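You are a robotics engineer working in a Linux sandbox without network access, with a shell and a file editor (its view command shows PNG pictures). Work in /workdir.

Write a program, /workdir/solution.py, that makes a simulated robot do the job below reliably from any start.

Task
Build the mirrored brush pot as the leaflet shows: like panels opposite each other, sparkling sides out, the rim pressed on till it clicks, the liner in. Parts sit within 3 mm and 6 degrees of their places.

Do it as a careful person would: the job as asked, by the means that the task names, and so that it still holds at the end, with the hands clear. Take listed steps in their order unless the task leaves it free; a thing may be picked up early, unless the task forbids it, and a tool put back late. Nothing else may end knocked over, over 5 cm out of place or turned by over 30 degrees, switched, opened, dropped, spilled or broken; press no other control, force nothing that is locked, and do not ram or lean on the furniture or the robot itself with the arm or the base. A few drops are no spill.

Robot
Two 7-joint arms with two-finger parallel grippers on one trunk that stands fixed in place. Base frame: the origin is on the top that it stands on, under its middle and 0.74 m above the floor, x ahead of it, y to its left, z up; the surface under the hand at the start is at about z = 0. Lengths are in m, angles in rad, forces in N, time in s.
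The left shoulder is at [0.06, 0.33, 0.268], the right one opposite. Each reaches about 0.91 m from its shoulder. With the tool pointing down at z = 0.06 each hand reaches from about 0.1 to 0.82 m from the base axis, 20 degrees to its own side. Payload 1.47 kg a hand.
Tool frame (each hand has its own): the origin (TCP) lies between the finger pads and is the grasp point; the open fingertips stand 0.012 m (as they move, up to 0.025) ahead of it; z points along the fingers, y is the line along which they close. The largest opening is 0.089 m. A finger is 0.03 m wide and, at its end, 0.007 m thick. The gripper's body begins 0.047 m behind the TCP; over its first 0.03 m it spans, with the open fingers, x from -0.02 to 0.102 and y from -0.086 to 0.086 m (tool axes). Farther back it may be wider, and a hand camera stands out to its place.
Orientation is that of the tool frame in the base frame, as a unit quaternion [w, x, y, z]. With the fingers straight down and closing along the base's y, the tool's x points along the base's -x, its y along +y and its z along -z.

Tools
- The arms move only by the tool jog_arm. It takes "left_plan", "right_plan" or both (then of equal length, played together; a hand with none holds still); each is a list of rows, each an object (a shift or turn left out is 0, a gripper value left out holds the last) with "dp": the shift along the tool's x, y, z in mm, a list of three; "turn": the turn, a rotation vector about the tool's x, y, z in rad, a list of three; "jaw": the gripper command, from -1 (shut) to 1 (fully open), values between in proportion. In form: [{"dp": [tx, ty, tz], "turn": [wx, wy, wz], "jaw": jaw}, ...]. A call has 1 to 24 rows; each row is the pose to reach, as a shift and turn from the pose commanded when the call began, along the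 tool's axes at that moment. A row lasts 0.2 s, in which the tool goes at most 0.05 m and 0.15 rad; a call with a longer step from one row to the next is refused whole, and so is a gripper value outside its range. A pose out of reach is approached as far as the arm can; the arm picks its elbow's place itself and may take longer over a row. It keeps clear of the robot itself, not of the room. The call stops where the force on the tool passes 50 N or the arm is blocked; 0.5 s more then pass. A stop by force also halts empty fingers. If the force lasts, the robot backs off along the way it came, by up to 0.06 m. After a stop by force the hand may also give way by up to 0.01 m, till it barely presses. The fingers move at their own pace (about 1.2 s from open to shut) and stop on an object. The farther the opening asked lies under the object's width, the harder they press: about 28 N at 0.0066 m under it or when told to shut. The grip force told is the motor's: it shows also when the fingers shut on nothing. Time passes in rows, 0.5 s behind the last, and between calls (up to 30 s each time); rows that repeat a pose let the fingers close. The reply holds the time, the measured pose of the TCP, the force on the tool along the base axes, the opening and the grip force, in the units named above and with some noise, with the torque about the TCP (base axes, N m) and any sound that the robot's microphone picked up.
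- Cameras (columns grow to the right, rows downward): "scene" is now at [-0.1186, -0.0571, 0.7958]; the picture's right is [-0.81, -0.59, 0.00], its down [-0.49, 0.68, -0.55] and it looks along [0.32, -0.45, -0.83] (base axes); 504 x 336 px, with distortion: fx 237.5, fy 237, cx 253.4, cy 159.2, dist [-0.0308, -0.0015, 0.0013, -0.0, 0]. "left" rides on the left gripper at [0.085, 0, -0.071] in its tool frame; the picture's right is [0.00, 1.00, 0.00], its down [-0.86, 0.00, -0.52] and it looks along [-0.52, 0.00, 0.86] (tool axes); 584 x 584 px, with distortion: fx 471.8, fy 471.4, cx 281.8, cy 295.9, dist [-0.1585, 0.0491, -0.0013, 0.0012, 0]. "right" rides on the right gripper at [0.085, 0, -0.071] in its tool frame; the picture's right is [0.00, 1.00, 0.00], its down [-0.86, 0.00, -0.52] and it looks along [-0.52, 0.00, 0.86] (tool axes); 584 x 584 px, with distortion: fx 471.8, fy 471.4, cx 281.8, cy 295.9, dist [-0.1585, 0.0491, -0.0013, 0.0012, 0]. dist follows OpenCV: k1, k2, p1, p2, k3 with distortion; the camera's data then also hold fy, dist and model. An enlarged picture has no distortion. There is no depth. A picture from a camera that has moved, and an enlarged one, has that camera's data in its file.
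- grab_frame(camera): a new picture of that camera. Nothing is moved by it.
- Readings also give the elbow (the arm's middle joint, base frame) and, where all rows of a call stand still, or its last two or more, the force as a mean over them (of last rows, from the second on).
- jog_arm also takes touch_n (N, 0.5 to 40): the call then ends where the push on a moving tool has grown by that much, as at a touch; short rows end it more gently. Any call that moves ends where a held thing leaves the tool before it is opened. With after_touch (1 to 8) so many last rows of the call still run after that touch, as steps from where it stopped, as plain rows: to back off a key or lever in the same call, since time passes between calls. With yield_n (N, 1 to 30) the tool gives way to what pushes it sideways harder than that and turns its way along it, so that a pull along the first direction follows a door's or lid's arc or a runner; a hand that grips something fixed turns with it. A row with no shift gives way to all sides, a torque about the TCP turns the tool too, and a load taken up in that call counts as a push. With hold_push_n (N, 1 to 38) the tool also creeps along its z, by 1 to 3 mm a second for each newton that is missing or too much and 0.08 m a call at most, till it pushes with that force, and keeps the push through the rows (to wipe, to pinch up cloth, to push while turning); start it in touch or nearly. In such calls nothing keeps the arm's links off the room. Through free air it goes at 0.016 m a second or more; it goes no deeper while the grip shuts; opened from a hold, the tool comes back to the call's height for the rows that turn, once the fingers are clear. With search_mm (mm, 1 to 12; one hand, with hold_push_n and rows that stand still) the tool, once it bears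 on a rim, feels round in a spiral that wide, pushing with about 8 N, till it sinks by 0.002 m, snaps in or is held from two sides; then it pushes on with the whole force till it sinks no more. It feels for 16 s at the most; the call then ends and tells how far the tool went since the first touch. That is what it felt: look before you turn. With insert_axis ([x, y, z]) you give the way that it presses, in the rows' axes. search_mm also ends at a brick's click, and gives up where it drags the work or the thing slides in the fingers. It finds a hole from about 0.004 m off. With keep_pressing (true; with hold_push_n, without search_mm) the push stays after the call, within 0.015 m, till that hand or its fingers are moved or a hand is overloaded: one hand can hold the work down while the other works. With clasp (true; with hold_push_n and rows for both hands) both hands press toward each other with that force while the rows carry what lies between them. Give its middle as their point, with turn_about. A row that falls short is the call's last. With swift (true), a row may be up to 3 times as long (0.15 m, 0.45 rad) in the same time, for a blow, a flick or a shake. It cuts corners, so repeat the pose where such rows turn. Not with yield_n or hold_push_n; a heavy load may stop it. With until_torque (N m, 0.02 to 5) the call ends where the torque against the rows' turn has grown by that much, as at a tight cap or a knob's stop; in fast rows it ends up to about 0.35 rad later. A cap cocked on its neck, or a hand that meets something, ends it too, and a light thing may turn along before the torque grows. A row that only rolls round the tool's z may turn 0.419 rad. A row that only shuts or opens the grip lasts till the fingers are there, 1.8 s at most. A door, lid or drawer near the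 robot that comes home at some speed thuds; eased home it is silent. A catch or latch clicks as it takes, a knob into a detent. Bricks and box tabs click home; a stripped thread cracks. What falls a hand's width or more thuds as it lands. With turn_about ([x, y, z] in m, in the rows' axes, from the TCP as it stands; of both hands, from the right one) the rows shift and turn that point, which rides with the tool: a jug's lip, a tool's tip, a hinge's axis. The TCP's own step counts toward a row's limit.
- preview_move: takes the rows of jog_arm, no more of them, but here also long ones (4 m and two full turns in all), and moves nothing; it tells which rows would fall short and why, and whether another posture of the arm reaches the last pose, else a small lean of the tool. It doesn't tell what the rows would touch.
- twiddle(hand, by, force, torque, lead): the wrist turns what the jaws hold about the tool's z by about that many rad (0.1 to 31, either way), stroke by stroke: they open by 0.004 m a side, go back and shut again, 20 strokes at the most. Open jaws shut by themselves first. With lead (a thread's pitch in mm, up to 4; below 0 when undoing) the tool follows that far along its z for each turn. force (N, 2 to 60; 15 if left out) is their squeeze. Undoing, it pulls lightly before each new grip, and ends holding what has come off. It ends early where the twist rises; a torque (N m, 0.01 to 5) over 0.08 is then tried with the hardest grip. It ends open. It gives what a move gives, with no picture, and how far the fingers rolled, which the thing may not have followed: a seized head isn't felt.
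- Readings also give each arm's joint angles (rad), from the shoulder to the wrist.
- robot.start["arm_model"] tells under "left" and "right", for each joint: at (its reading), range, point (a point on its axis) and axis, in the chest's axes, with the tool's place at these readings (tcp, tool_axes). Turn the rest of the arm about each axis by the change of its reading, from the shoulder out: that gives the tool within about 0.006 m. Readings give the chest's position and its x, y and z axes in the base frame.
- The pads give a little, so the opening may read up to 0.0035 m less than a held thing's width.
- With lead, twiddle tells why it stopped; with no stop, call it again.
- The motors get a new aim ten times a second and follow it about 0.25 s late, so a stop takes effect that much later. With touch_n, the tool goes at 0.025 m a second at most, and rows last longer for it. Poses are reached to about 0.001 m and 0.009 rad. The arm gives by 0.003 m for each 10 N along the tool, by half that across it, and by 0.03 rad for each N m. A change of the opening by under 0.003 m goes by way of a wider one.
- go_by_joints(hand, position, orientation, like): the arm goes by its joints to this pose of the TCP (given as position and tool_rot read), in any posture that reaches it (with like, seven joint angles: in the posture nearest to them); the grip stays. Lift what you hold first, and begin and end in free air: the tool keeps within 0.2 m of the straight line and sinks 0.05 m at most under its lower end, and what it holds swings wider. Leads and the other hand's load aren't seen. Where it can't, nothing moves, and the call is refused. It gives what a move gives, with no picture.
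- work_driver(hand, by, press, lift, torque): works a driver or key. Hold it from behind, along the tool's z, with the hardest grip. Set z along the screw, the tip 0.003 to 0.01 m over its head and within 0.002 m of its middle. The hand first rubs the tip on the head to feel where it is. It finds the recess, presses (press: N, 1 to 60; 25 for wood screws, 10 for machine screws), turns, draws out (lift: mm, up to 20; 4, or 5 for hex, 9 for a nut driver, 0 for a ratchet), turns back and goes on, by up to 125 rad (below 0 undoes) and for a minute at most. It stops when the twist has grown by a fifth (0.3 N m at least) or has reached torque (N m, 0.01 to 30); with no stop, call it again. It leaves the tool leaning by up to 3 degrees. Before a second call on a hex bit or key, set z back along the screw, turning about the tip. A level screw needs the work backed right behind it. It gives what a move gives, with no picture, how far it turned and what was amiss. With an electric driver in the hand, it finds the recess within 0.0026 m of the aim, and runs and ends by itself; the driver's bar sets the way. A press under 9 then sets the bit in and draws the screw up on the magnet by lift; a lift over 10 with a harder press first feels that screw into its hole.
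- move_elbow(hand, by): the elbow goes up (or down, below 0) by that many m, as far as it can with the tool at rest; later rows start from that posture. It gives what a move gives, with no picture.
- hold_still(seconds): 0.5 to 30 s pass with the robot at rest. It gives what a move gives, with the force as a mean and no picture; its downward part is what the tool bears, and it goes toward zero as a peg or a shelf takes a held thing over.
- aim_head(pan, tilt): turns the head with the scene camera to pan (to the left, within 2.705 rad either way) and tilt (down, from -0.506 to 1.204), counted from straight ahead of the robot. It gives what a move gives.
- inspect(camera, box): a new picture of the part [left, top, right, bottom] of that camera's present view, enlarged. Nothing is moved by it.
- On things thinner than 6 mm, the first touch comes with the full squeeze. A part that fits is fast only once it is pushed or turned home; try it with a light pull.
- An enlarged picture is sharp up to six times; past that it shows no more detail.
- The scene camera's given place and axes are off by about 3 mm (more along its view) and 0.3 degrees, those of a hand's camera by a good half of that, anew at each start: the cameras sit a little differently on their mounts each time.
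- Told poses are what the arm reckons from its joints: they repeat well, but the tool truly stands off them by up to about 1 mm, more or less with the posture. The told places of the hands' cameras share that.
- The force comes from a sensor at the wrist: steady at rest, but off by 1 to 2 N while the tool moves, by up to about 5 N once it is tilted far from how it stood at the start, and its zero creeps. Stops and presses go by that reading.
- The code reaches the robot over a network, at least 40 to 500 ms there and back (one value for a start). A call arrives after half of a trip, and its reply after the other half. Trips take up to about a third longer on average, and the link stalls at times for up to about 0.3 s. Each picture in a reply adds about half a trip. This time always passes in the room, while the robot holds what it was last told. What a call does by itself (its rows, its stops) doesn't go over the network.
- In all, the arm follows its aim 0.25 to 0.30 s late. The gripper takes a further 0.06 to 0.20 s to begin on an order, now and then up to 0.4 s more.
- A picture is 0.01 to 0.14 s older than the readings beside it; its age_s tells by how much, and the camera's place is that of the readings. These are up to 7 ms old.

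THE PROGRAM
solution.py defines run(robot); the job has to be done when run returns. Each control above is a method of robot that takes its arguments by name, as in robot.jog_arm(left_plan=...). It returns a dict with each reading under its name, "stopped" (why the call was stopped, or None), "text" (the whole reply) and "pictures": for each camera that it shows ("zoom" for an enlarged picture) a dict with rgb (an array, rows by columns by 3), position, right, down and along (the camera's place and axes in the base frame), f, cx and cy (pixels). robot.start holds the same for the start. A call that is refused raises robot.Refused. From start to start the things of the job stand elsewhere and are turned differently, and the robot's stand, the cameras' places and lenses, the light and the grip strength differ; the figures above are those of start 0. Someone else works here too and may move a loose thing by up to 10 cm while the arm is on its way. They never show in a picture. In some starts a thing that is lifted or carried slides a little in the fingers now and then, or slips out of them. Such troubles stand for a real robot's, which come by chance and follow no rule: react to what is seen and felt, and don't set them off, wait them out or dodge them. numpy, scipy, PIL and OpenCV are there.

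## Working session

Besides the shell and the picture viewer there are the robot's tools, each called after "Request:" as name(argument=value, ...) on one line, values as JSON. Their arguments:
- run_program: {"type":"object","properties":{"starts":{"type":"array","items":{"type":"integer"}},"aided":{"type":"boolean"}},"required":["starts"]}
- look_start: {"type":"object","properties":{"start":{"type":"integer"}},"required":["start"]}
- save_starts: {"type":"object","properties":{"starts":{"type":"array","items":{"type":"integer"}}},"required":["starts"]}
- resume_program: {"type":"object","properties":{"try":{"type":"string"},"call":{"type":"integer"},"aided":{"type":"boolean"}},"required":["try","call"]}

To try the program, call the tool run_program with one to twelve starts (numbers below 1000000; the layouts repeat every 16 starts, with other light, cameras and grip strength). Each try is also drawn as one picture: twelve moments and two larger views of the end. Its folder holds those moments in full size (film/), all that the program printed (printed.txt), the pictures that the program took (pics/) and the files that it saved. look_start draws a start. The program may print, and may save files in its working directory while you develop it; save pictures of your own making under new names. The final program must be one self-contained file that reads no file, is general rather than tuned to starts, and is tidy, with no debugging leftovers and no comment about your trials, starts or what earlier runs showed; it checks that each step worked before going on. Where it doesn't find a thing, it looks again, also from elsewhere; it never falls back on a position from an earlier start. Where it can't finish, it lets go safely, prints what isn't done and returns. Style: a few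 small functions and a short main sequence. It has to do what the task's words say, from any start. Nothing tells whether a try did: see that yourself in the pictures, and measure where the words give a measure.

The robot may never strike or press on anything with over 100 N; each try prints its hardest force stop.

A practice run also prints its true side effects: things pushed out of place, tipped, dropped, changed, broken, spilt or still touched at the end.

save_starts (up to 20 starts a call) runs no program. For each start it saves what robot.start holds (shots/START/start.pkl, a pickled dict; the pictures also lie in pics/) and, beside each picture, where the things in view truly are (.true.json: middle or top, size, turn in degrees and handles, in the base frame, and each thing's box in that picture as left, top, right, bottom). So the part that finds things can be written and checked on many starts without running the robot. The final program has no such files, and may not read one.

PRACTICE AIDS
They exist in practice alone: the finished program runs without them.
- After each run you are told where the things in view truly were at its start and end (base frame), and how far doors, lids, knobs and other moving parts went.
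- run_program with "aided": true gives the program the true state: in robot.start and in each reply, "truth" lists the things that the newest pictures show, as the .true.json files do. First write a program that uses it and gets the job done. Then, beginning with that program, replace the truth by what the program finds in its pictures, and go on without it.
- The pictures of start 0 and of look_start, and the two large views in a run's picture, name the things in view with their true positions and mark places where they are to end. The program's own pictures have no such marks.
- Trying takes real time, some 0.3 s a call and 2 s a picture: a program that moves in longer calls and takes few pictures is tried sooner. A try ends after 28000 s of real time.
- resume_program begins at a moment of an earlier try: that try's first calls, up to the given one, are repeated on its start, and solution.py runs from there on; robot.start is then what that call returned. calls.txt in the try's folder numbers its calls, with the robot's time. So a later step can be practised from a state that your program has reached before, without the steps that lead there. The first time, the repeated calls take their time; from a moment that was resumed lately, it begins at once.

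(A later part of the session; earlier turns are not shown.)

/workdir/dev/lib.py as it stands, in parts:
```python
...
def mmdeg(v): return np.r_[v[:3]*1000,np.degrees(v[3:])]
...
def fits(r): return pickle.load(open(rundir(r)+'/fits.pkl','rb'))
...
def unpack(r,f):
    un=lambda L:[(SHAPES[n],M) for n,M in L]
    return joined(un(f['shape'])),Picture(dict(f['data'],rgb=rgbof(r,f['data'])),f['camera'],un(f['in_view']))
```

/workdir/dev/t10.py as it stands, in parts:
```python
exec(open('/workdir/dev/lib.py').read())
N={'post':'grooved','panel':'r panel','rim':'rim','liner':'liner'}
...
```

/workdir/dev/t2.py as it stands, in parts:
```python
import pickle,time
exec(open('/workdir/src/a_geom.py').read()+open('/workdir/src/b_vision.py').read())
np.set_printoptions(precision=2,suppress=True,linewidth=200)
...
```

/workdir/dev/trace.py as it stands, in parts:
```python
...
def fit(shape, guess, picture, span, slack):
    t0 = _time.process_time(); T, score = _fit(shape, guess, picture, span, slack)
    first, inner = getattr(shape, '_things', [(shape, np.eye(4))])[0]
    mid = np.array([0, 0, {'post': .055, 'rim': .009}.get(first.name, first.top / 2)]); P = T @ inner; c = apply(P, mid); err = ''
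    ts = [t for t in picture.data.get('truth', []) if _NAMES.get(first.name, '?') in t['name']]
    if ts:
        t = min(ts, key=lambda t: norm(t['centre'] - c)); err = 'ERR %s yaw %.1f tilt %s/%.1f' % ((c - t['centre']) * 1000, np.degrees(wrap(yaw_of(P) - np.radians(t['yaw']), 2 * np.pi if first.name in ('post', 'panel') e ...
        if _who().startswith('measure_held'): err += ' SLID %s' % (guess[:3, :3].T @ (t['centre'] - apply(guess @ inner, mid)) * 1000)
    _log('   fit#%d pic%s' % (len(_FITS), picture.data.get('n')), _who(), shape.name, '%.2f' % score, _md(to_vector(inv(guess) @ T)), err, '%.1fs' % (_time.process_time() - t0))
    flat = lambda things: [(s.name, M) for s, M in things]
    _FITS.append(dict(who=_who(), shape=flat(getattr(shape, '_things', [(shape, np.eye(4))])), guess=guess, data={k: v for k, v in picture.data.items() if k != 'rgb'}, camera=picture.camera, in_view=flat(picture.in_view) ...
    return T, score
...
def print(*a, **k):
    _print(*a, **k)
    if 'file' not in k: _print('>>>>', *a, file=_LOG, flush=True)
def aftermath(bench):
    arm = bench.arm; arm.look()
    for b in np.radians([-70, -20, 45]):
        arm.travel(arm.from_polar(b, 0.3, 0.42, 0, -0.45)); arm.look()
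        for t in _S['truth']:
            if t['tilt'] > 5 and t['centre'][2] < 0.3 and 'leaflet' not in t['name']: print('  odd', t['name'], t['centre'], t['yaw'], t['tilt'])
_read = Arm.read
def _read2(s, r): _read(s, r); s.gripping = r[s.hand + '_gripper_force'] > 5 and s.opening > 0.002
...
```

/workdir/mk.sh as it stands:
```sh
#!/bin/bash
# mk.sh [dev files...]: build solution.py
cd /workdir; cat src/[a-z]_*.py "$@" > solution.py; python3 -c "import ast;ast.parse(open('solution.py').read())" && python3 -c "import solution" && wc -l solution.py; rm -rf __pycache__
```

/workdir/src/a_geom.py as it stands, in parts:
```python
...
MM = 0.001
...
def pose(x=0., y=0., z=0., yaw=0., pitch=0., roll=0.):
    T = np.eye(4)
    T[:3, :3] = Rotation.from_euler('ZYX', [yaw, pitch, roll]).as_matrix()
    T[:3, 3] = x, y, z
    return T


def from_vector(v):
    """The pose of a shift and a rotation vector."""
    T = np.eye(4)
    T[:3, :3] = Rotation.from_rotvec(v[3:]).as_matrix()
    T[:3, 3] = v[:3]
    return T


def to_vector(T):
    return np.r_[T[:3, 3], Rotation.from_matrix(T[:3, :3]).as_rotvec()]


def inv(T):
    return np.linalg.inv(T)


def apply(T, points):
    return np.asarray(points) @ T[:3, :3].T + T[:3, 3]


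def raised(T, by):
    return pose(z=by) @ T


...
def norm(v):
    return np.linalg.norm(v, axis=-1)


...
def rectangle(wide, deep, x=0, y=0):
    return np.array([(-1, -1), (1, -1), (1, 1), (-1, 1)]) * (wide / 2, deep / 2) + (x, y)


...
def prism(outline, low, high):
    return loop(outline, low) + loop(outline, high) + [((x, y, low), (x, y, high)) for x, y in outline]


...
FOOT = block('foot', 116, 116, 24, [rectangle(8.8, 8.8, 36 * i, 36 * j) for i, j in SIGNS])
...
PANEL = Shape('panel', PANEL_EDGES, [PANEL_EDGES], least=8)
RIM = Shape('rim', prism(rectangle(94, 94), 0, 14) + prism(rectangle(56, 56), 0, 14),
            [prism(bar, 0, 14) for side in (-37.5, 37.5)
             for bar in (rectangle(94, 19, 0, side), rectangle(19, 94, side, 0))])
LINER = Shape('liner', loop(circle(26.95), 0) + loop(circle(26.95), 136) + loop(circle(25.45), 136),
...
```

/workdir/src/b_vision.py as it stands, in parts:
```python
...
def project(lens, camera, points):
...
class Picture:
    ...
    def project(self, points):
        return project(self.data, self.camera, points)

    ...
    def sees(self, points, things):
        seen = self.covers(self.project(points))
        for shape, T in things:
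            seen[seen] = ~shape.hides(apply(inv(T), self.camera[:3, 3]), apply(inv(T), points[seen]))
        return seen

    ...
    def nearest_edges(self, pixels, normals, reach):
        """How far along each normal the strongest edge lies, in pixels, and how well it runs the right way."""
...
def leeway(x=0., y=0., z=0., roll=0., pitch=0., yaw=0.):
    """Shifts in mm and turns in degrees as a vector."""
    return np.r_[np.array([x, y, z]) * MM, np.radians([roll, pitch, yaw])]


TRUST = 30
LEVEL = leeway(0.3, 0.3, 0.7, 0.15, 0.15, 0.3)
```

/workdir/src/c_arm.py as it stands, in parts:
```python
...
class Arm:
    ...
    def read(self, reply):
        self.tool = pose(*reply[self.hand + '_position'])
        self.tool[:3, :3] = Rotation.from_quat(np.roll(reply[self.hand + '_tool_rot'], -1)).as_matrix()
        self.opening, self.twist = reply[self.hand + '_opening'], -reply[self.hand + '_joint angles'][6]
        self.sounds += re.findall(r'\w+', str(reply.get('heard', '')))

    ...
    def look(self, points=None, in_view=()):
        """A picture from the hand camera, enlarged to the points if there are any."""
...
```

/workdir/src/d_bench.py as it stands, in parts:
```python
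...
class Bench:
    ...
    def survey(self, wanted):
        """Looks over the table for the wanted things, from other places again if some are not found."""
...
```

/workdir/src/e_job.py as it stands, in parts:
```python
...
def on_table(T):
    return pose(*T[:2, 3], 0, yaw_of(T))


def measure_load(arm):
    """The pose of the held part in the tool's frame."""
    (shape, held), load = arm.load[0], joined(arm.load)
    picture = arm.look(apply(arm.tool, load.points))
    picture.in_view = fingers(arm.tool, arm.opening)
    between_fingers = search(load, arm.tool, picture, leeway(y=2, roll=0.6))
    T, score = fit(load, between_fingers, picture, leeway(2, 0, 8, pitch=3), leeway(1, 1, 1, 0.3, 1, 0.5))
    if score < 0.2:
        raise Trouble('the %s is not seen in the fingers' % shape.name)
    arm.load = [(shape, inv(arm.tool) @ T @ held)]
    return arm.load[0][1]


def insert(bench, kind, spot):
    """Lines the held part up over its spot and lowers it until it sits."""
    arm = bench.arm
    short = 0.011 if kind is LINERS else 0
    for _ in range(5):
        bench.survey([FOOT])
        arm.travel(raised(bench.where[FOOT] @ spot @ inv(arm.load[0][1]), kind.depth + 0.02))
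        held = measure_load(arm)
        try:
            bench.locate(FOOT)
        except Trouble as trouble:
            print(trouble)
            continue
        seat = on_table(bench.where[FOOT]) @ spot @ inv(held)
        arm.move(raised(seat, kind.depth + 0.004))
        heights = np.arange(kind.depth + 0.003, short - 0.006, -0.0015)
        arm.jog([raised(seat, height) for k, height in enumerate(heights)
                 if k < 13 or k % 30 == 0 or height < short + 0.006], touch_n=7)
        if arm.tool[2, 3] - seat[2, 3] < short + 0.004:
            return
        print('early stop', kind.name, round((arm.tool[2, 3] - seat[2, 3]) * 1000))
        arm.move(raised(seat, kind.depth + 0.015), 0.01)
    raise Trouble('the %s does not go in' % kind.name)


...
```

View /tmp/v.png

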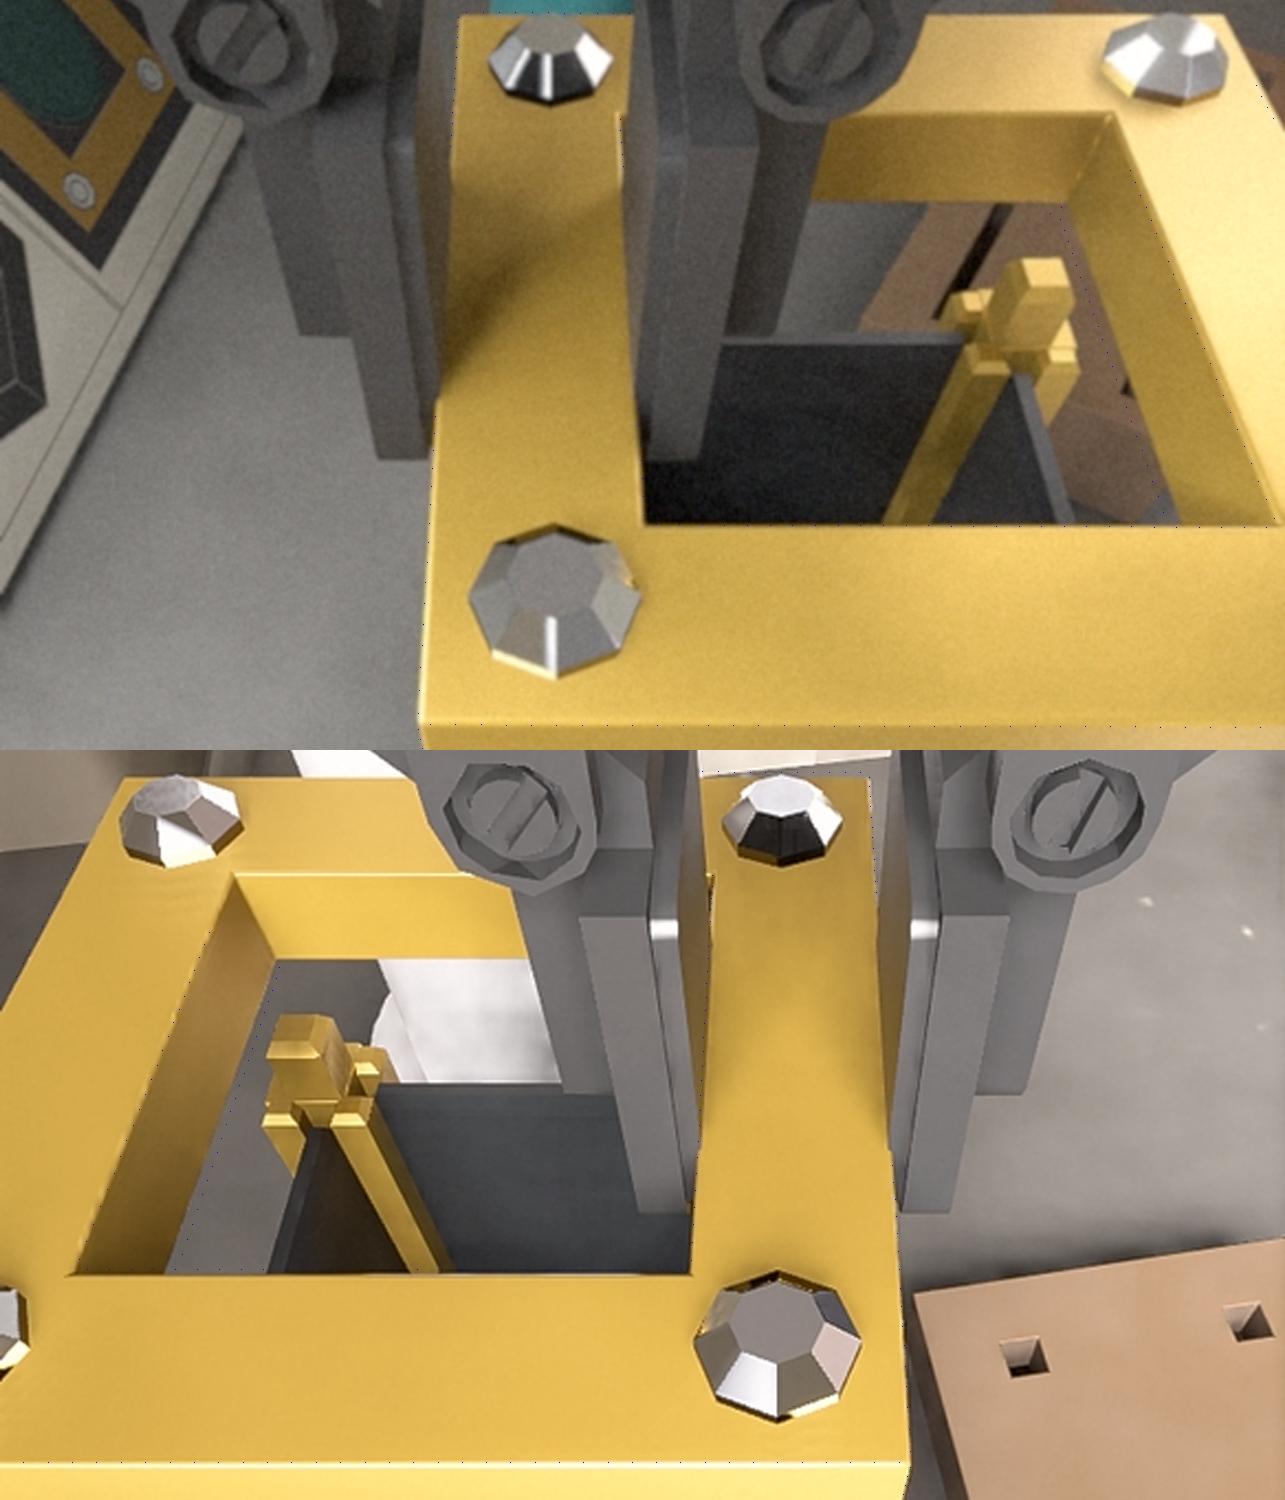

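```bash
cd /workdir && cat > /tmp/a.py <<'E'
exec(open('/workdir/dev/lib.py').read())
from scipy.optimize import least_squares
def pts(d):
    P=RIM.points*1000; Q=P.copy(); m=np.abs(P[:,:2]).max(1); inner=m<30; t=P[:,2]/14
    s=np.where(inner,(d[0]*t+d[1]*(1-t))/56,(94*t+d[2]*(1-t))/94); Q[:,:2]*=s[:,None]; Q[:,2]=14-(1-t)*np.where(inner,d[3],d[4]); return Q/1000
D=[]
for r in [os.path.basename(x).replace('start','') for x in sorted(glob.glob('runs/01[678]*'))]:
    try: F=fits(r)
    except Exception: continue
    for k,f in enumerate(F):
        if f['shape'][0][0]=='rim' and f['who'].startswith('measure'):
            sh,p=unpack(r,f); D.append([r,p,f['T']@f['shape'][0][1],f['guess']@f['shape'][0][1]]); break
d=np.array([56,56,94,14,14.])
for reach in (9,6,4,2,2):
    obs=[]; S=copy(RIM); S.points=pts(d)
    for r,p,T,_ in D:
        seen=p.sees(apply(T,RIM.points),[(RIM,T)]+p.in_view)
        px=p.project(apply(T,S.points[seen])); w=p.project(apply(T,S.points[seen]+1e-4*S.ways[seen]))-px; n=w[:,::-1]*(1,-1)/norm(w)[:,None]
        off,ag=p.nearest_edges(px,n,reach); obs.append((seen,px+off[:,None]*n,n,ag))
    def res(x):
        P=pts(x[:5]); o=[(x[:5]-[56,56,94,14,14])*.05]
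        for i,(r,p,T,_) in enumerate(D):
            seen,q,n,ag=obs[i]; o.append(((p.project(apply(T@from_vector(x[5+6*i:11+6*i]*.001),P[seen]))-q)*n).sum(1)*ag**2)
        return np.concatenate(o)
    s=least_squares(res,np.r_[d,np.zeros(6*len(D))],loss='soft_l1',f_scale=.5); d=s.x[:5]
    for i,e in enumerate(D): e[2]=e[2]@from_vector(s.x[5+6*i:11+6*i]*.001)
    print(d,np.median(np.abs(s.fun)))
for r,p,T,g in D: print(r,mmdeg(to_vector(inv(g)@T)))
E
python3 /tmp/a.py
```

```text
[56.43 56.96 94.04 12.95 12.86] 0.37128026623245214
[56.42 57.11 93.89 13.03 12.83] 0.3875401956984542
[56.41 57.12 93.94 13.06 12.82] 0.357511103564971
[56.47 57.06 93.84 13.04 12.96] 0.35538448546752144
[56.48 57.05 93.83 13.03 12.96] 0.39063397818244866
017_47 [ 0.09 -0.48 -0.12  0.42 -0.58  0.12]
018_34 [ 0.15 -0.5  -0.1  -0.76 -0.2   0.09]
018_37 [ 0.49  0.04 -0.42  0.15 -0.03  0.  ]
018_43 [ 0.82  0.03  0.61  0.61 -0.24 -0.04]
```

```bash
cd /workdir && python3 - <<'E'
import re
def sub(f,a,b):
    s=open(f).read(); assert s.count(a)==1,(f,a,s.count(a)); open(f,'w').write(s.replace(a,b))
sub('src/a_geom.py',"""prism(rectangle(94, 94), 0, 14) + prism(rectangle(56, 56), 0, 14),
            [prism(bar, 0, 14) for""","""prism(rectangle(94, 94), 0, 13) + prism(rectangle(56.7, 56.7), 0, 13),
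            [prism(bar, 0, 13) for""")
sub('src/a_geom.py',"for side in (-37.5, 37.5)\n             for bar in (rectangle(94, 19, 0, side), rectangle(19, 94, side, 0))","for side in (-37.7, 37.7)\n             for bar in (rectangle(94, 18.6, 0, side), rectangle(18.6, 94, side, 0))")
sub('src/e_job.py',"""    T, score = fit(load, between_fingers, picture, leeway(2, 0, 8, pitch=3), leeway(1, 1, 1, 0.3, 1, 0.5))
""","""    T, score = max((fit(load, raised(between_fingers, -slid), picture, leeway(2, 0, 5), HELD)
                    for slid in (0, 0.008, 0.016, 0.024)), key=lambda result: result[1])
    swung, swung_score = fit(load, T, picture, leeway(2, 0, 2, pitch=5), HELD)
    if swung_score > score + 0.04:
        T, score = swung, swung_score
""")
sub('src/b_vision.py',"TRUST = 30\n","TRUST = 30\nHELD = leeway(1, 1, 1, 0.3, 0.2, 0.5)\n")
sub('src/e_job.py',"    for _ in range(5):\n        bench.survey([FOOT])","    for x, y in (0, 0), (0, 0), (1.3, 0), (-1.3, 0), (0, 1.3), (0, -1.3):\n        bench.survey([FOOT])")
sub('src/e_job.py',"seat = on_table(bench.where[FOOT]) @ spot @ inv(held)","seat = on_table(bench.where[FOOT]) @ spot @ pose(x * MM, y * MM) @ inv(held)")
sub('dev/trace.py',"measure_held","measure_load")
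sub('dev/trace.py',"""    arm = bench.arm; arm.look()
""","""    arm = bench.arm; arm.look(); odd = {}
""")
sub('dev/trace.py',"""print('  odd', t['name'], t['centre'], t['yaw'], t['tilt'])
""","""odd[str(t['centre'])] = t
    for t in odd.values(): print('  odd', t['name'], t['centre'], t['yaw'], t['tilt'])
""")
E
./mk.sh dev/trace.py
```

```text
868 solution.py
```

Request:
run_program(starts=[48,49,52,54,55,56,57,58,60,61,62,53], aided=true)

```text
start 48: the program ran to its end; ended at 486 s after 216 calls; force stops 0; side effects: pot rim is still touched; picture: runs/019_start48/film.png
truly, at the start (base frame, m): stone pot foot middle [0.213, -0.393, 0.012], turned 106.0 degrees; grooved post middle [0.194, -0.213, 0.079], turned 177.0 degrees; crushed mirror panel middle [0.289, -0.536, 0.064], turned -107.0 degrees; grooved post middle [0.191, -0.271, 0.079], turned 177.0 degrees; glitter panel middle [0.259, -0.625, 0.064], turned -107.0 degrees; grooved post middle [0.252, -0.216, 0.079], turned 177.0 degrees; crushed mirror panel middle [0.339, -0.551, 0.064], turned -107.0 degrees; grooved post middle [0.249, -0.274, 0.079], turned 177.0 degrees; glitter panel middle [0.308, -0.64, 0.064], turned -107.0 degrees; teal pot liner middle [0.113, -0.635, 0.068], turned -17.0 degrees; square pot rim middle [0.082, -0.177, 0.009], turned -176.0 degrees; braced canvas middle [0.27, 0.045, 0.008], turned 0.0 degrees; panel block middle [0.299, -0.588, 0.017], turned -107.0 degrees; short frame moulding middle [0.275, 0.167, 0.011], turned -180.0 degrees; post block middle [0.221, -0.244, 0.012], turned -93.0 degrees; brush pot leaflet middle [0.545, -0.362, 0.133], turned -91.0 degrees
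truly, at the end (base frame, m): stone pot foot middle [0.23, -0.391, 0.012], turned 111.0 degrees; grooved post middle [0.251, -0.345, 0.079], turned -159.0 degrees; crushed mirror panel middle [0.218, -0.358, 0.078], turned -159.0 degrees; grooved post middle [0.21, -0.438, 0.079], turned 21.0 degrees; glitter panel middle [0.264, -0.378, 0.078], turned 111.0 degrees; grooved post middle [0.277, -0.412, 0.079], turned 112.0 degrees; crushed mirror panel middle [0.244, -0.425, 0.078], turned 21.0 degrees; grooved post middle [0.184, -0.371, 0.079], turned -68.0 degrees; glitter panel middle [0.197, -0.405, 0.078], turned -69.0 degrees; teal pot liner middle [0.092, -0.638, 0.068], turned -19.0 degrees; square pot rim middle [0.308, -0.136, 0.404], turned -135.0 degrees; short frame moulding middle [0.275, 0.167, 0.011], turned -180.0 degrees; short frame moulding middle [0.275, 0.245, 0.011], turned -180.0 degrees; braced canvas middle [0.27, 0.045, 0.008], turned 0.0 degrees; post block middle [0.221, -0.244, 0.012], turned -93.0 degrees; picture frame leaflet middle [0.569, 0.47, 0.133], turned -90.0 degrees
trouble 8 stopped in row 9 (right hand): the arm was blocked (upper arm on something outside); the commanded pose is now the measured one
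VERDICT 9 parts, worst mm/deg [47.4  1. ]

start 49: the program ran to its end; ended at 605 s after 229 calls; force stops 0; side effects: none; picture: runs/019_start49/film.png
truly, at the start (base frame, m): stone pot foot middle [0.206, -0.226, 0.012], turned -87.0 degrees; grooved post middle [0.116, -0.051, 0.079], turned -178.0 degrees; crushed mirror panel middle [0.226, -0.379, 0.064], turned -62.0 degrees; grooved post middle [0.118, -0.109, 0.079], turned -178.0 degrees; glitter panel middle [0.268, -0.463, 0.064], turned -62.0 degrees; grooved post middle [0.174, -0.049, 0.079], turned -178.0 degrees; crushed mirror panel middle [0.272, -0.354, 0.064], turned -62.0 degrees; grooved post middle [0.176, -0.107, 0.079], turned -178.0 degrees; glitter panel middle [0.314, -0.438, 0.064], turned -62.0 degrees; teal pot liner middle [0.134, -0.455, 0.068], turned 61.0 degrees; square pot rim middle [0.36, -0.019, 0.009], turned -113.0 degrees; brush pot leaflet middle [0.525, -0.368, 0.133], turned -96.0 degrees; braced canvas middle [0.27, 0.195, 0.008], turned 0.0 degrees; post block middle [0.146, -0.079, 0.012], turned -88.0 degrees; panel block middle [0.27, -0.409, 0.017], turned -62.0 degrees
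truly, at the end (base frame, m): stone pot foot middle [0.206, -0.226, 0.012], turned -87.0 degrees; grooved post middle [0.171, -0.264, 0.079], turned 3.0 degrees; crushed mirror panel middle [0.204, -0.19, 0.078], turned -177.0 degrees; grooved post middle [0.243, -0.26, 0.079], turned 93.0 degrees; glitter panel middle [0.242, -0.225, 0.078], turned 93.0 degrees; grooved post middle [0.168, -0.192, 0.079], turned -87.0 degrees; grooved post middle [0.24, -0.188, 0.079], turned -177.0 degrees; glitter panel middle [0.17, -0.228, 0.078], turned -88.0 degrees; teal pot liner middle [0.205, -0.225, 0.092], turned -116.0 degrees; square pot rim middle [0.206, -0.226, 0.143], turned 3.0 degrees; post block middle [0.146, -0.079, 0.012], turned -88.0 degrees; panel block middle [0.27, -0.409, 0.017], turned -62.0 degrees; brush pot leaflet middle [0.525, -0.368, 0.133], turned -96.0 degrees; braced canvas middle [0.27, 0.195, 0.008], turned 0.0 degrees
VERDICT 10 parts, worst mm/deg [1.4 1. ]

start 52: the program ran to its end; ended at 530 s after 232 calls; force stops 0; side effects: none; picture: runs/019_start52/film.png
truly, at the start (base frame, m): stone pot foot middle [0.297, -0.35, 0.012], turned 75.0 degrees; grooved post middle [0.116, -0.172, 0.079], turned 174.0 degrees; crushed mirror panel middle [0.118, -0.497, 0.064], turned -81.0 degrees; grooved post middle [0.11, -0.23, 0.079], turned 174.0 degrees; glitter panel middle [0.129, -0.591, 0.064], turned -81.0 degrees; grooved post middle [0.173, -0.178, 0.079], turned 174.0 degrees; crushed mirror panel middle [0.169, -0.49, 0.064], turned -81.0 degrees; grooved post middle [0.168, -0.235, 0.079], turned 174.0 degrees; glitter panel middle [0.18, -0.583, 0.064], turned -81.0 degrees; teal pot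 liner middle [0.106, -0.73, 0.068], turned 41.0 degrees; square pot rim middle [0.342, -0.066, 0.009], turned 44.0 degrees; panel block middle [0.149, -0.54, 0.017], turned -81.0 degrees; braced canvas middle [0.27, 0.095, 0.008], turned 0.0 degrees; post block middle [0.142, -0.204, 0.012], turned -96.0 degrees; short frame moulding middle [0.275, 0.216, 0.011], turned 180.0 degrees
truly, at the end (base frame, m): stone pot foot middle [0.297, -0.35, 0.012], turned 75.0 degrees; grooved post middle [0.271, -0.307, 0.079], turned -105.0 degrees; crushed mirror panel middle [0.262, -0.342, 0.078], turned -105.0 degrees; grooved post middle [0.253, -0.376, 0.079], turned -15.0 degrees; glitter panel middle [0.305, -0.315, 0.078], turned 165.0 degrees; grooved post middle [0.322, -0.395, 0.079], turned 76.0 degrees; crushed mirror panel middle [0.331, -0.36, 0.078], turned 75.0 degrees; grooved post middle [0.341, -0.325, 0.079], turned 165.0 degrees; glitter panel middle [0.288, -0.386, 0.078], turned -15.0 degrees; teal pot liner middle [0.296, -0.35, 0.092], turned 117.0 degrees; square pot rim middle [0.297, -0.35, 0.143], turned 75.0 degrees; brush pot leaflet middle [0.539, -0.41, 0.133], turned -80.0 degrees; post block middle [0.142, -0.204, 0.012], turned -96.0 degrees; panel block middle [0.149, -0.54, 0.017], turned -81.0 degrees; short frame moulding middle [0.275, 0.216, 0.011], turned 180.0 degrees; short frame moulding middle [0.275, 0.294, 0.011], turned 180.0 degrees
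VERDICT 10 parts, worst mm/deg [1.3 1. ]

start 54: the program ran to its end; ended at 545 s after 221 calls; force stops 0; side effects: none; picture: runs/019_start54/film.png
truly, at the start (base frame, m): stone pot foot middle [0.234, -0.387, 0.012], turned -1.0 degrees; grooved post middle [0.272, -0.215, 0.079], turned -168.0 degrees; crushed mirror panel middle [0.21, -0.547, 0.064], turned -82.0 degrees; grooved post middle [0.284, -0.272, 0.079], turned -168.0 degrees; glitter panel middle [0.22, -0.64, 0.064], turned -82.0 degrees; grooved post middle [0.328, -0.203, 0.079], turned -168.0 degrees; crushed mirror panel middle [0.262, -0.54, 0.064], turned -82.0 degrees; grooved post middle [0.341, -0.259, 0.079], turned -168.0 degrees; glitter panel middle [0.271, -0.633, 0.064], turned -82.0 degrees; teal pot liner middle [0.368, -0.444, 0.068], turned -90.0 degrees; square pot rim middle [0.231, -0.105, 0.009], turned 172.0 degrees; braced canvas middle [0.27, 0.045, 0.008], turned 0.0 degrees; post block middle [0.306, -0.237, 0.012], turned -78.0 degrees; short frame moulding middle [0.275, 0.166, 0.011], turned 180.0 degrees; brush pot leaflet middle [0.534, -0.36, 0.133], turned -90.0 degrees; panel block middle [0.241, -0.59, 0.017], turned -82.0 degrees
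truly, at the end (base frame, m): stone pot foot middle [0.234, -0.387, 0.012], turned -1.0 degrees; grooved post middle [0.198, -0.35, 0.079], turned -91.0 degrees; glitter panel middle [0.197, -0.387, 0.078], turned -91.0 degrees; grooved post middle [0.271, -0.351, 0.079], turned 179.0 degrees; crushed mirror panel middle [0.234, -0.35, 0.078], turned 179.0 degrees; glitter panel middle [0.271, -0.386, 0.078], turned 89.0 degrees; teal pot liner middle [0.233, -0.386, 0.092], turned -90.0 degrees; square pot rim middle [0.234, -0.387, 0.143], turned 89.0 degrees; post block middle [0.306, -0.237, 0.012], turned -78.0 degrees; panel block middle [0.241, -0.59, 0.017], turned -82.0 degrees; brush pot leaflet middle [0.534, -0.36, 0.133], turned -90.0 degrees; short frame moulding middle [0.275, 0.166, 0.011], turned 180.0 degrees; short frame moulding middle [0.275, 0.244, 0.011], turned 180.0 degrees; braced canvas middle [0.27, 0.045, 0.008], turned 0.0 degrees
VERDICT 10 parts, worst mm/deg [1.9 1. ]

start 55: the program ran to its end; ended at 526 s after 225 calls; force stops 0; side effects: none; picture: runs/019_start55/film.png
truly, at the start (base frame, m): stone pot foot middle [0.222, -0.344, 0.012], turned 115.0 degrees; grooved post middle [0.148, -0.143, 0.079], turned 175.0 degrees; crushed mirror panel middle [0.237, -0.509, 0.064], turned -108.0 degrees; grooved post middle [0.142, -0.201, 0.079], turned 175.0 degrees; glitter panel middle [0.205, -0.597, 0.064], turned -108.0 degrees; grooved post middle [0.205, -0.148, 0.079], turned 175.0 degrees; crushed mirror panel middle [0.287, -0.525, 0.064], turned -108.0 degrees; grooved post middle [0.2, -0.206, 0.079], turned 175.0 degrees; glitter panel middle [0.254, -0.614, 0.064], turned -108.0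 degrees; teal pot liner middle [0.08, -0.479, 0.068], turned 53.0 degrees; square pot rim middle [0.173, -0.038, 0.009], turned 83.0 degrees; braced canvas middle [0.27, 0.095, 0.008], turned 0.0 degrees; panel block middle [0.246, -0.561, 0.017], turned -108.0 degrees; post block middle [0.174, -0.174, 0.012], turned -95.0 degrees; short frame moulding middle [0.275, 0.217, 0.011], turned -180.0 degrees
truly, at the end (base frame, m): stone pot foot middle [0.241, -0.339, 0.012], turned 121.0 degrees; grooved post middle [0.254, -0.29, 0.079], turned -149.0 degrees; crushed mirror panel middle [0.223, -0.309, 0.078], turned -149.0 degrees; grooved post middle [0.229, -0.388, 0.079], turned 31.0 degrees; glitter panel middle [0.211, -0.358, 0.078], turned -59.0 degrees; grooved post middle [0.192, -0.327, 0.079], turned -59.0 degrees; crushed mirror panel middle [0.26, -0.37, 0.078], turned 31.0 degrees; grooved post middle [0.291, -0.351, 0.079], turned 121.0 degrees; glitter panel middle [0.273, -0.321, 0.078], turned 121.0 degrees; teal pot liner middle [0.08, -0.479, 0.068], turned 53.0 degrees; square pot rim middle [0.201, -0.071, 0.009], turned 88.0 degrees; short frame moulding middle [0.275, 0.217, 0.011], turned -180.0 degrees; short frame moulding middle [0.275, 0.295, 0.011], turned -180.0 degrees; braced canvas middle [0.27, 0.095, 0.008], turned 0.0 degrees; post block middle [0.174, -0.175, 0.012], turned -95.0 degrees
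early stop mirror panel 7
early stop glitter panel 8
the glitter panel does not sit in its place
trouble 8 stopped in row 8 (right hand): the held thing left the tool; the commanded pose is now the measured one
VERDICT 8 parts, worst mm/deg [1.3 0. ]

start 56: the program ran to its end; ended at 545 s after 237 calls; force stops 0; side effects: none; picture: runs/019_start56/film.png
truly, at the start (base frame, m): stone pot foot middle [0.243, -0.448, 0.012], turned -168.0 degrees; grooved post middle [0.193, -0.263, 0.079], turned 175.0 degrees; crushed mirror panel middle [0.251, -0.6, 0.064], turned -67.0 degrees; grooved post middle [0.188, -0.32, 0.079], turned 175.0 degrees; glitter panel middle [0.285, -0.688, 0.064], turned -67.0 degrees; grooved post middle [0.251, -0.268, 0.079], turned 175.0 degrees; crushed mirror panel middle [0.299, -0.58, 0.064], turned -67.0 degrees; grooved post middle [0.246, -0.325, 0.079], turned 175.0 degrees; glitter panel middle [0.333, -0.667, 0.064], turned -67.0 degrees; teal pot liner middle [0.083, -0.465, 0.068], turned 142.0 degrees; square pot rim middle [0.201, -0.155, 0.009], turned -151.0 degrees; braced canvas middle [0.27, -0.005, 0.008], turned 0.0 degrees; panel block middle [0.292, -0.634, 0.017], turned -67.0 degrees; short frame moulding middle [0.275, 0.116, 0.011], turned 180.0 degrees; brush pot leaflet middle [0.53, -0.373, 0.133], turned -86.0 degrees; short frame moulding middle [0.275, 0.194, 0.011], turned 180.0 degrees
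truly, at the end (base frame, m): stone pot foot middle [0.243, -0.448, 0.012], turned -169.0 degrees; grooved post middle [0.286, -0.476, 0.079], turned 101.0 degrees; crushed mirror panel middle [0.237, -0.413, 0.078], turned -168.0 degrees; grooved post middle [0.272, -0.406, 0.079], turned -169.0 degrees; glitter panel middle [0.209, -0.456, 0.078], turned -79.0 degrees; grooved post middle [0.201, -0.42, 0.079], turned -77.0 degrees; grooved post middle [0.215, -0.491, 0.079], turned 10.0 degrees; glitter panel middle [0.278, -0.441, 0.078], turned 101.0 degrees; teal pot liner middle [0.242, -0.447, 0.092], turned -22.0 degrees; square pot rim middle [0.243, -0.448, 0.143], turned -169.0 degrees; post block middle [0.219, -0.294, 0.012], turned -95.0 degrees; panel block middle [0.292, -0.634, 0.017], turned -67.0 degrees; brush pot leaflet middle [0.53, -0.373, 0.133], turned -86.0 degrees; short frame moulding middle [0.275, 0.194, 0.011], turned 180.0 degrees; short frame moulding middle [0.275, 0.116, 0.011], turned 180.0 degrees; picture frame leaflet middle [0.569, 0.42, 0.133], turned -90.0 degrees
early stop mirror panel 8
VERDICT 10 parts, worst mm/deg [1.8 2. ]

start 57: the program ran to its end; ended at 532 s after 217 calls; force stops 0; side effects: none; picture: runs/019_start57/film.png
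truly, at the start (base frame, m): stone pot foot middle [0.228, -0.343, 0.012], turned 66.0 degrees; grooved post middle [0.206, -0.169, 0.079], turned 180.0 degrees; crushed mirror panel middle [0.23, -0.501, 0.064], turned -78.0 degrees; grooved post middle [0.206, -0.227, 0.079], turned 180.0 degrees; glitter panel middle [0.247, -0.593, 0.064], turned -78.0 degrees; grooved post middle [0.264, -0.169, 0.079], turned 180.0 degrees; crushed mirror panel middle [0.281, -0.49, 0.064], turned -78.0 degrees; grooved post middle [0.264, -0.227, 0.079], turned 180.0 degrees; glitter panel middle [0.297, -0.583, 0.064], turned -78.0 degrees; teal pot liner middle [0.055, -0.513, 0.068], turned 124.0 degrees; square pot rim middle [0.206, -0.072, 0.009], turned 18.0 degrees; braced canvas middle [0.27, 0.095, 0.008], turned 0.0 degrees; short frame moulding middle [0.275, 0.216, 0.011], turned 180.0 degrees; post block middle [0.235, -0.198, 0.012], turned -90.0 degrees; panel block middle [0.264, -0.542, 0.017], turned -78.0 degrees; short frame moulding middle [0.275, 0.294, 0.011], turned 180.0 degrees
truly, at the end (base frame, m): stone pot foot middle [0.237, -0.345, 0.012], turned 62.0 degrees; grooved post middle [0.189, -0.359, 0.079], turned -28.0 degrees; crushed mirror panel middle [0.206, -0.327, 0.078], turned -119.0 degrees; grooved post middle [0.252, -0.394, 0.079], turned 61.0 degrees; glitter panel middle [0.221, -0.376, 0.078], turned -29.0 degrees; grooved post middle [0.223, -0.296, 0.079], turned -118.0 degrees; crushed mirror panel middle [0.27, -0.362, 0.078], turned 62.0 degrees; grooved post middle [0.286, -0.33, 0.079], turned 153.0 degrees; glitter panel middle [0.254, -0.314, 0.078], turned 151.0 degrees; teal pot liner middle [0.055, -0.513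, 0.068], turned 124.0 degrees; square pot rim middle [0.242, -0.339, 0.154], turned 61.0 degrees; short frame moulding middle [0.275, 0.216, 0.011], turned 180.0 degrees; short frame moulding middle [0.275, 0.294, 0.011], turned 180.0 degrees; braced canvas middle [0.27, 0.095, 0.008], turned 0.0 degrees; post block middle [0.235, -0.198, 0.012], turned -90.0 degrees
early stop post 6
trouble 8 stopped in row 6 (right hand): the held thing left the tool; the commanded pose is now the measured one
VERDICT 9 parts, worst mm/deg [13.5  1. ]

start 58: the program ran to its end; ended at 521 s after 234 calls; force stops 0; side effects: none; picture: runs/019_start58/film.png
truly, at the start (base frame, m): stone pot foot middle [0.258, -0.48, 0.012], turned -89.0 degrees; grooved post middle [0.025, -0.45, 0.079], turned -163.0 degrees; crushed mirror panel middle [0.176, -0.607, 0.064], turned -93.0 degrees; grooved post middle [0.041, -0.505, 0.079], turned -163.0 degrees; glitter panel middle [0.168, -0.7, 0.064], turned -93.0 degrees; crushed mirror panel middle [0.228, -0.609, 0.064], turned -93.0 degrees; grooved post middle [0.097, -0.489, 0.079], turned -163.0 degrees; glitter panel middle [0.22, -0.703, 0.064], turned -93.0 degrees; teal pot liner middle [0.161, -0.849, 0.068], turned -78.0 degrees; square pot rim middle [0.06, -0.206, 0.009], turned -155.0 degrees; braced canvas middle [0.22, -0.055, 0.008], turned 0.0 degrees; short frame moulding middle [0.225, 0.067, 0.011], turned -180.0 degrees; panel block middle [0.198, -0.655, 0.017], turned -93.0 degrees; short frame moulding middle [0.225, 0.145, 0.011], turned -180.0 degrees; post block middle [0.061, -0.469, 0.012], turned -73.0 degrees
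truly, at the end (base frame, m): stone pot foot middle [0.258, -0.48, 0.012], turned -89.0 degrees; grooved post middle [0.222, -0.516, 0.079], turned 1.0 degrees; grooved post middle [0.293, -0.443, 0.079], turned -179.0 degrees; glitter panel middle [0.221, -0.48, 0.078], turned -89.0 degrees; grooved post middle [0.221, -0.444, 0.079], turned -89.0 degrees; crushed mirror panel middle [0.257, -0.443, 0.078], turned -179.0 degrees; glitter panel middle [0.293, -0.478, 0.078], turned 91.0 degrees; teal pot liner middle [0.258, -0.478, 0.092], turned -77.0 degrees; square pot rim middle [0.258, -0.48, 0.143], turned -179.0 degrees; brush pot leaflet middle [0.487, -0.452, 0.133], turned -90.0 degrees; panel block middle [0.198, -0.655, 0.017], turned -93.0 degrees; post block middle [0.061, -0.469, 0.012], turned -73.0 degrees; picture frame leaflet middle [0.519, 0.37, 0.133], turned -90.0 degrees; short frame moulding middle [0.225, 0.145, 0.011], turned -180.0 degrees; short frame moulding middle [0.225, 0.067, 0.011], turned -180.0 degrees
early stop rim 4
VERDICT 10 parts, worst mm/deg [2. 0.]

start 60: the program ran to its end; ended at 578 s after 257 calls; force stops 0; side effects: none; picture: runs/019_start60/film.png
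truly, at the start (base frame, m): stone pot foot middle [0.262, -0.439, 0.012], turned -77.0 degrees; grooved post middle [0.237, -0.259, 0.079], turned 170.0 degrees; crushed mirror panel middle [0.166, -0.624, 0.064], turned -73.0 degrees; grooved post middle [0.227, -0.316, 0.079], turned 170.0 degrees; glitter panel middle [0.191, -0.715, 0.064], turned -73.0 degrees; grooved post middle [0.294, -0.269, 0.079], turned 170.0 degrees; crushed mirror panel middle [0.215, -0.608, 0.064], turned -73.0 degrees; grooved post middle [0.284, -0.326, 0.079], turned 170.0 degrees; glitter panel middle [0.24, -0.699, 0.064], turned -73.0 degrees; teal pot liner middle [0.111, -0.488, 0.068], turned -170.0 degrees; square pot rim middle [0.147, -0.155, 0.009], turned -85.0 degrees; braced canvas middle [0.27, -0.005, 0.008], turned 0.0 degrees; panel block middle [0.203, -0.662, 0.017], turned -73.0 degrees; short frame moulding middle [0.275, 0.116, 0.011], turned 180.0 degrees; post block middle [0.26, -0.293, 0.012], turned -100.0 degrees; short frame moulding middle [0.275, 0.194, 0.011], turned 180.0 degrees
truly, at the end (base frame, m): stone pot foot middle [0.263, -0.439, 0.012], turned -77.0 degrees; grooved post middle [0.29, -0.396, 0.079], turned -166.0 degrees; crushed mirror panel middle [0.255, -0.405, 0.078], turned -167.0 degrees; grooved post middle [0.22, -0.413, 0.079], turned -77.0 degrees; glitter panel middle [0.228, -0.448, 0.078], turned -77.0 degrees; grooved post middle [0.306, -0.467, 0.079], turned 103.0 degrees; grooved post middle [0.236, -0.483, 0.079], turned 13.0 degrees; glitter panel middle [0.298, -0.432, 0.078], turned 102.0 degrees; teal pot liner middle [0.263, -0.441, 0.092], turned -156.0 degrees; square pot rim middle [0.263, -0.439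, 0.143], turned -78.0 degrees; post block middle [0.26, -0.293, 0.012], turned -100.0 degrees; brush pot leaflet middle [0.515, -0.487, 0.133], turned -72.0 degrees; panel block middle [0.204, -0.661, 0.017], turned -72.0 degrees; short frame moulding middle [0.275, 0.194, 0.011], turned 180.0 degrees; short frame moulding middle [0.275, 0.116, 0.011], turned 180.0 degrees; picture frame leaflet middle [0.569, 0.42, 0.133], turned -90.0 degrees
early stop post 13
early stop mirror panel 4
early stop mirror panel 5
early stop mirror panel 4
early stop liner 120
VERDICT 10 parts, worst mm/deg [2. 1.]

start 61: the program ran to its end; ended at 168 s after 70 calls; force stops 0; side effects: none; picture: runs/019_start61/film.png
truly, at the start (base frame, m): stone pot foot middle [0.255, -0.458, 0.012], turned -9.0 degrees; grooved post middle [0.254, -0.273, 0.079], turned -179.0 degrees; crushed mirror panel middle [0.277, -0.602, 0.064], turned -93.0 degrees; grooved post middle [0.255, -0.331, 0.079], turned -179.0 degrees; glitter panel middle [0.269, -0.695, 0.064], turned -93.0 degrees; grooved post middle [0.312, -0.272, 0.079], turned -179.0 degrees; crushed mirror panel middle [0.329, -0.604, 0.064], turned -93.0 degrees; grooved post middle [0.313, -0.33, 0.079], turned -179.0 degrees; glitter panel middle [0.321, -0.698, 0.064], turned -93.0 degrees; teal pot liner middle [0.201, -0.739, 0.068], turned -173.0 degrees; square pot rim middle [0.084, -0.16, 0.009], turned -151.0 degrees; braced canvas middle [0.27, -0.005, 0.008], turned 0.0 degrees; post block middle [0.284, -0.301, 0.012], turned -89.0 degrees; short frame moulding middle [0.275, 0.117, 0.011], turned -180.0 degrees; panel block middle [0.299, -0.65, 0.017], turned -93.0 degrees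; brush pot leaflet middle [0.507, -0.464, 0.133], turned -100.0 degrees
truly, at the end (base frame, m): stone pot foot middle [0.255, -0.458, 0.012], turned -9.0 degrees; grooved post middle [0.254, -0.273, 0.079], turned -179.0 degrees; crushed mirror panel middle [0.277, -0.602, 0.064], turned -93.0 degrees; grooved post middle [0.285, -0.499, 0.079], turned 81.0 degrees; glitter panel middle [0.269, -0.695, 0.064], turned -93.0 degrees; grooved post middle [0.312, -0.272, 0.079], turned -179.0 degrees; crushed mirror panel middle [0.329, -0.604, 0.064], turned -93.0 degrees; grooved post middle [0.218, -0.332, 0.027], turned 1.0 degrees; glitter panel middle [0.321, -0.698, 0.064], turned -93.0 degrees; teal pot liner middle [0.201, -0.739, 0.068], turned -173.0 degrees; square pot rim middle [0.084, -0.16, 0.009], turned -151.0 degrees; short frame moulding middle [0.275, 0.195, 0.011], turned -180.0 degrees; short frame moulding middle [0.275, 0.117, 0.011], turned -180.0 degrees; picture frame leaflet middle [0.569, 0.42, 0.133], turned -90.0 degrees; braced canvas middle [0.27, -0.005, 0.008], turned 0.0 degrees; post block middle [0.284, -0.301, 0.012], turned -89.0 degrees
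trouble 1 stopped in row 8 (right hand): the held thing left the tool; the commanded pose is now the measured one
  odd grooved post [0.218, -0.332, 0.027] 1.0 111
VERDICT 1 parts, worst mm/deg [0.2 0. ]

start 62: the program ran to its end; ended at 505 s after 218 calls; force stops 0; side effects: none; picture: runs/019_start62/film.png
truly, at the start (base frame, m): stone pot foot middle [0.187, -0.403, 0.012], turned 80.0 degrees; grooved post middle [0.203, -0.234, 0.079], turned 178.0 degrees; crushed mirror panel middle [0.255, -0.541, 0.064], turned -97.0 degrees; grooved post middle [0.201, -0.292, 0.079], turned 178.0 degrees; glitter panel middle [0.24, -0.634, 0.064], turned -97.0 degrees; grooved post middle [0.261, -0.235, 0.079], turned 178.0 degrees; crushed mirror panel middle [0.307, -0.547, 0.064], turned -97.0 degrees; grooved post middle [0.259, -0.293, 0.079], turned 178.0 degrees; glitter panel middle [0.292, -0.64, 0.064], turned -97.0 degrees; teal pot liner middle [0.051, -0.507, 0.068], turned 46.0 degrees; square pot rim middle [0.414, -0.121, 0.009], turned 129.0 degrees; braced canvas middle [0.27, 0.045, 0.008], turned 0.0 degrees; post block middle [0.231, -0.264, 0.012], turned -92.0 degrees; short frame moulding middle [0.275, 0.166, 0.011], turned 180.0 degrees; panel block middle [0.274, -0.591, 0.017], turned -97.0 degrees; short frame moulding middle [0.275, 0.244, 0.011], turned 180.0 degrees
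truly, at the end (base frame, m): stone pot foot middle [0.22, -0.414, 0.012], turned 87.0 degrees; grooved post middle [0.182, -0.448, 0.079], turned -4.0 degrees; crushed mirror panel middle [0.185, -0.411, 0.078], turned -93.0 degrees; grooved post middle [0.258, -0.38, 0.079], turned 174.0 degrees; glitter panel middle [0.218, -0.45, 0.078], turned -3.0 degrees; grooved post middle [0.186, -0.376, 0.079], turned -92.0 degrees; crushed mirror panel middle [0.256, -0.416, 0.078], turned 87.0 degrees; grooved post middle [0.254, -0.452, 0.079], turned 87.0 degrees; glitter panel middle [0.222, -0.378, 0.078], turned 177.0 degrees; square pot rim middle [0.362, -0.415, 0.009], turned -153.0 degrees; short frame moulding middle [0.275, 0.166, 0.011], turned 180.0 degrees; short frame moulding middle [0.275, 0.244, 0.011], turned 180.0 degrees; braced canvas middle [0.27, 0.045, 0.008], turned 0.0 degrees; post block middle [0.231, -0.264, 0.012], turned -92.0 degrees; picture frame leaflet middle [0.569, 0.47, 0.133], turned -90.0 degrees
trouble 8 stopped in row 20 (right hand): the held thing left the tool; the commanded pose is now the measured one
  odd square pot rim [0.362, -0.415, 0.009] -153.0 180
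VERDICT 8 parts, worst mm/deg [1.5 3. ]

start 53: the program ran to its end; ended at 596 s after 250 calls; force stops 0; side effects: none; picture: runs/019_start53/film.png
truly, at the start (base frame, m): stone pot foot middle [0.191, -0.39, 0.012], turned -9.0 degrees; crushed mirror panel middle [0.242, -0.571, 0.064], turned -56.0 degrees; grooved post middle [0.233, -0.247, 0.079], turned 172.0 degrees; glitter panel middle [0.292, -0.65, 0.064], turned -56.0 degrees; grooved post middle [0.298, -0.197, 0.079], turned 172.0 degrees; crushed mirror panel middle [0.285, -0.542, 0.064], turned -56.0 degrees; grooved post middle [0.29, -0.254, 0.079], turned 172.0 degrees; glitter panel middle [0.335, -0.621, 0.064], turned -56.0 degrees; teal pot liner middle [0.086, -0.526, 0.068], turned -93.0 degrees; square pot rim middle [0.064, -0.195, 0.009], turned 82.0 degrees; braced canvas middle [0.27, 0.045, 0.008], turned 0.0 degrees; brush pot leaflet middle [0.528, -0.354, 0.133], turned -99.0 degrees; short frame moulding middle [0.275, 0.166, 0.011], turned 180.0 degrees; panel block middle [0.288, -0.596, 0.017], turned -56.0 degrees; post block middle [0.265, -0.222, 0.012], turned -98.0 degrees; short frame moulding middle [0.275, 0.244, 0.011], turned 180.0 degrees
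truly, at the end (base frame, m): stone pot foot middle [0.227, -0.4, 0.012], turned -2.0 degrees; grooved post middle [0.19, -0.435, 0.079], turned -3.0 degrees; crushed mirror panel middle [0.264, -0.402, 0.078], turned 87.0 degrees; grooved post middle [0.193, -0.363, 0.079], turned -92.0 degrees; glitter panel middle [0.227, -0.437, 0.078], turned -2.0 degrees; grooved post middle [0.265, -0.366, 0.079], turned 178.0 degrees; crushed mirror panel middle [0.192, -0.399, 0.078], turned -92.0 degrees; grooved post middle [0.262, -0.438, 0.079], turned 88.0 degrees; glitter panel middle [0.23, -0.365, 0.078], turned 178.0 degrees; teal pot liner middle [0.228, -0.399, 0.092], turned -9.0 degrees; square pot rim middle [0.227, -0.4, 0.143], turned -2.0 degrees; post block middle [0.265, -0.222, 0.012], turned -98.0 degrees; panel block middle [0.289, -0.596, 0.017], turned -56.0 degrees; brush pot leaflet middle [0.528, -0.354, 0.133], turned -99.0 degrees; picture frame leaflet middle [0.569, 0.47, 0.133], turned -90.0 degrees
VERDICT 10 parts, worst mm/deg [2. 1.]
```

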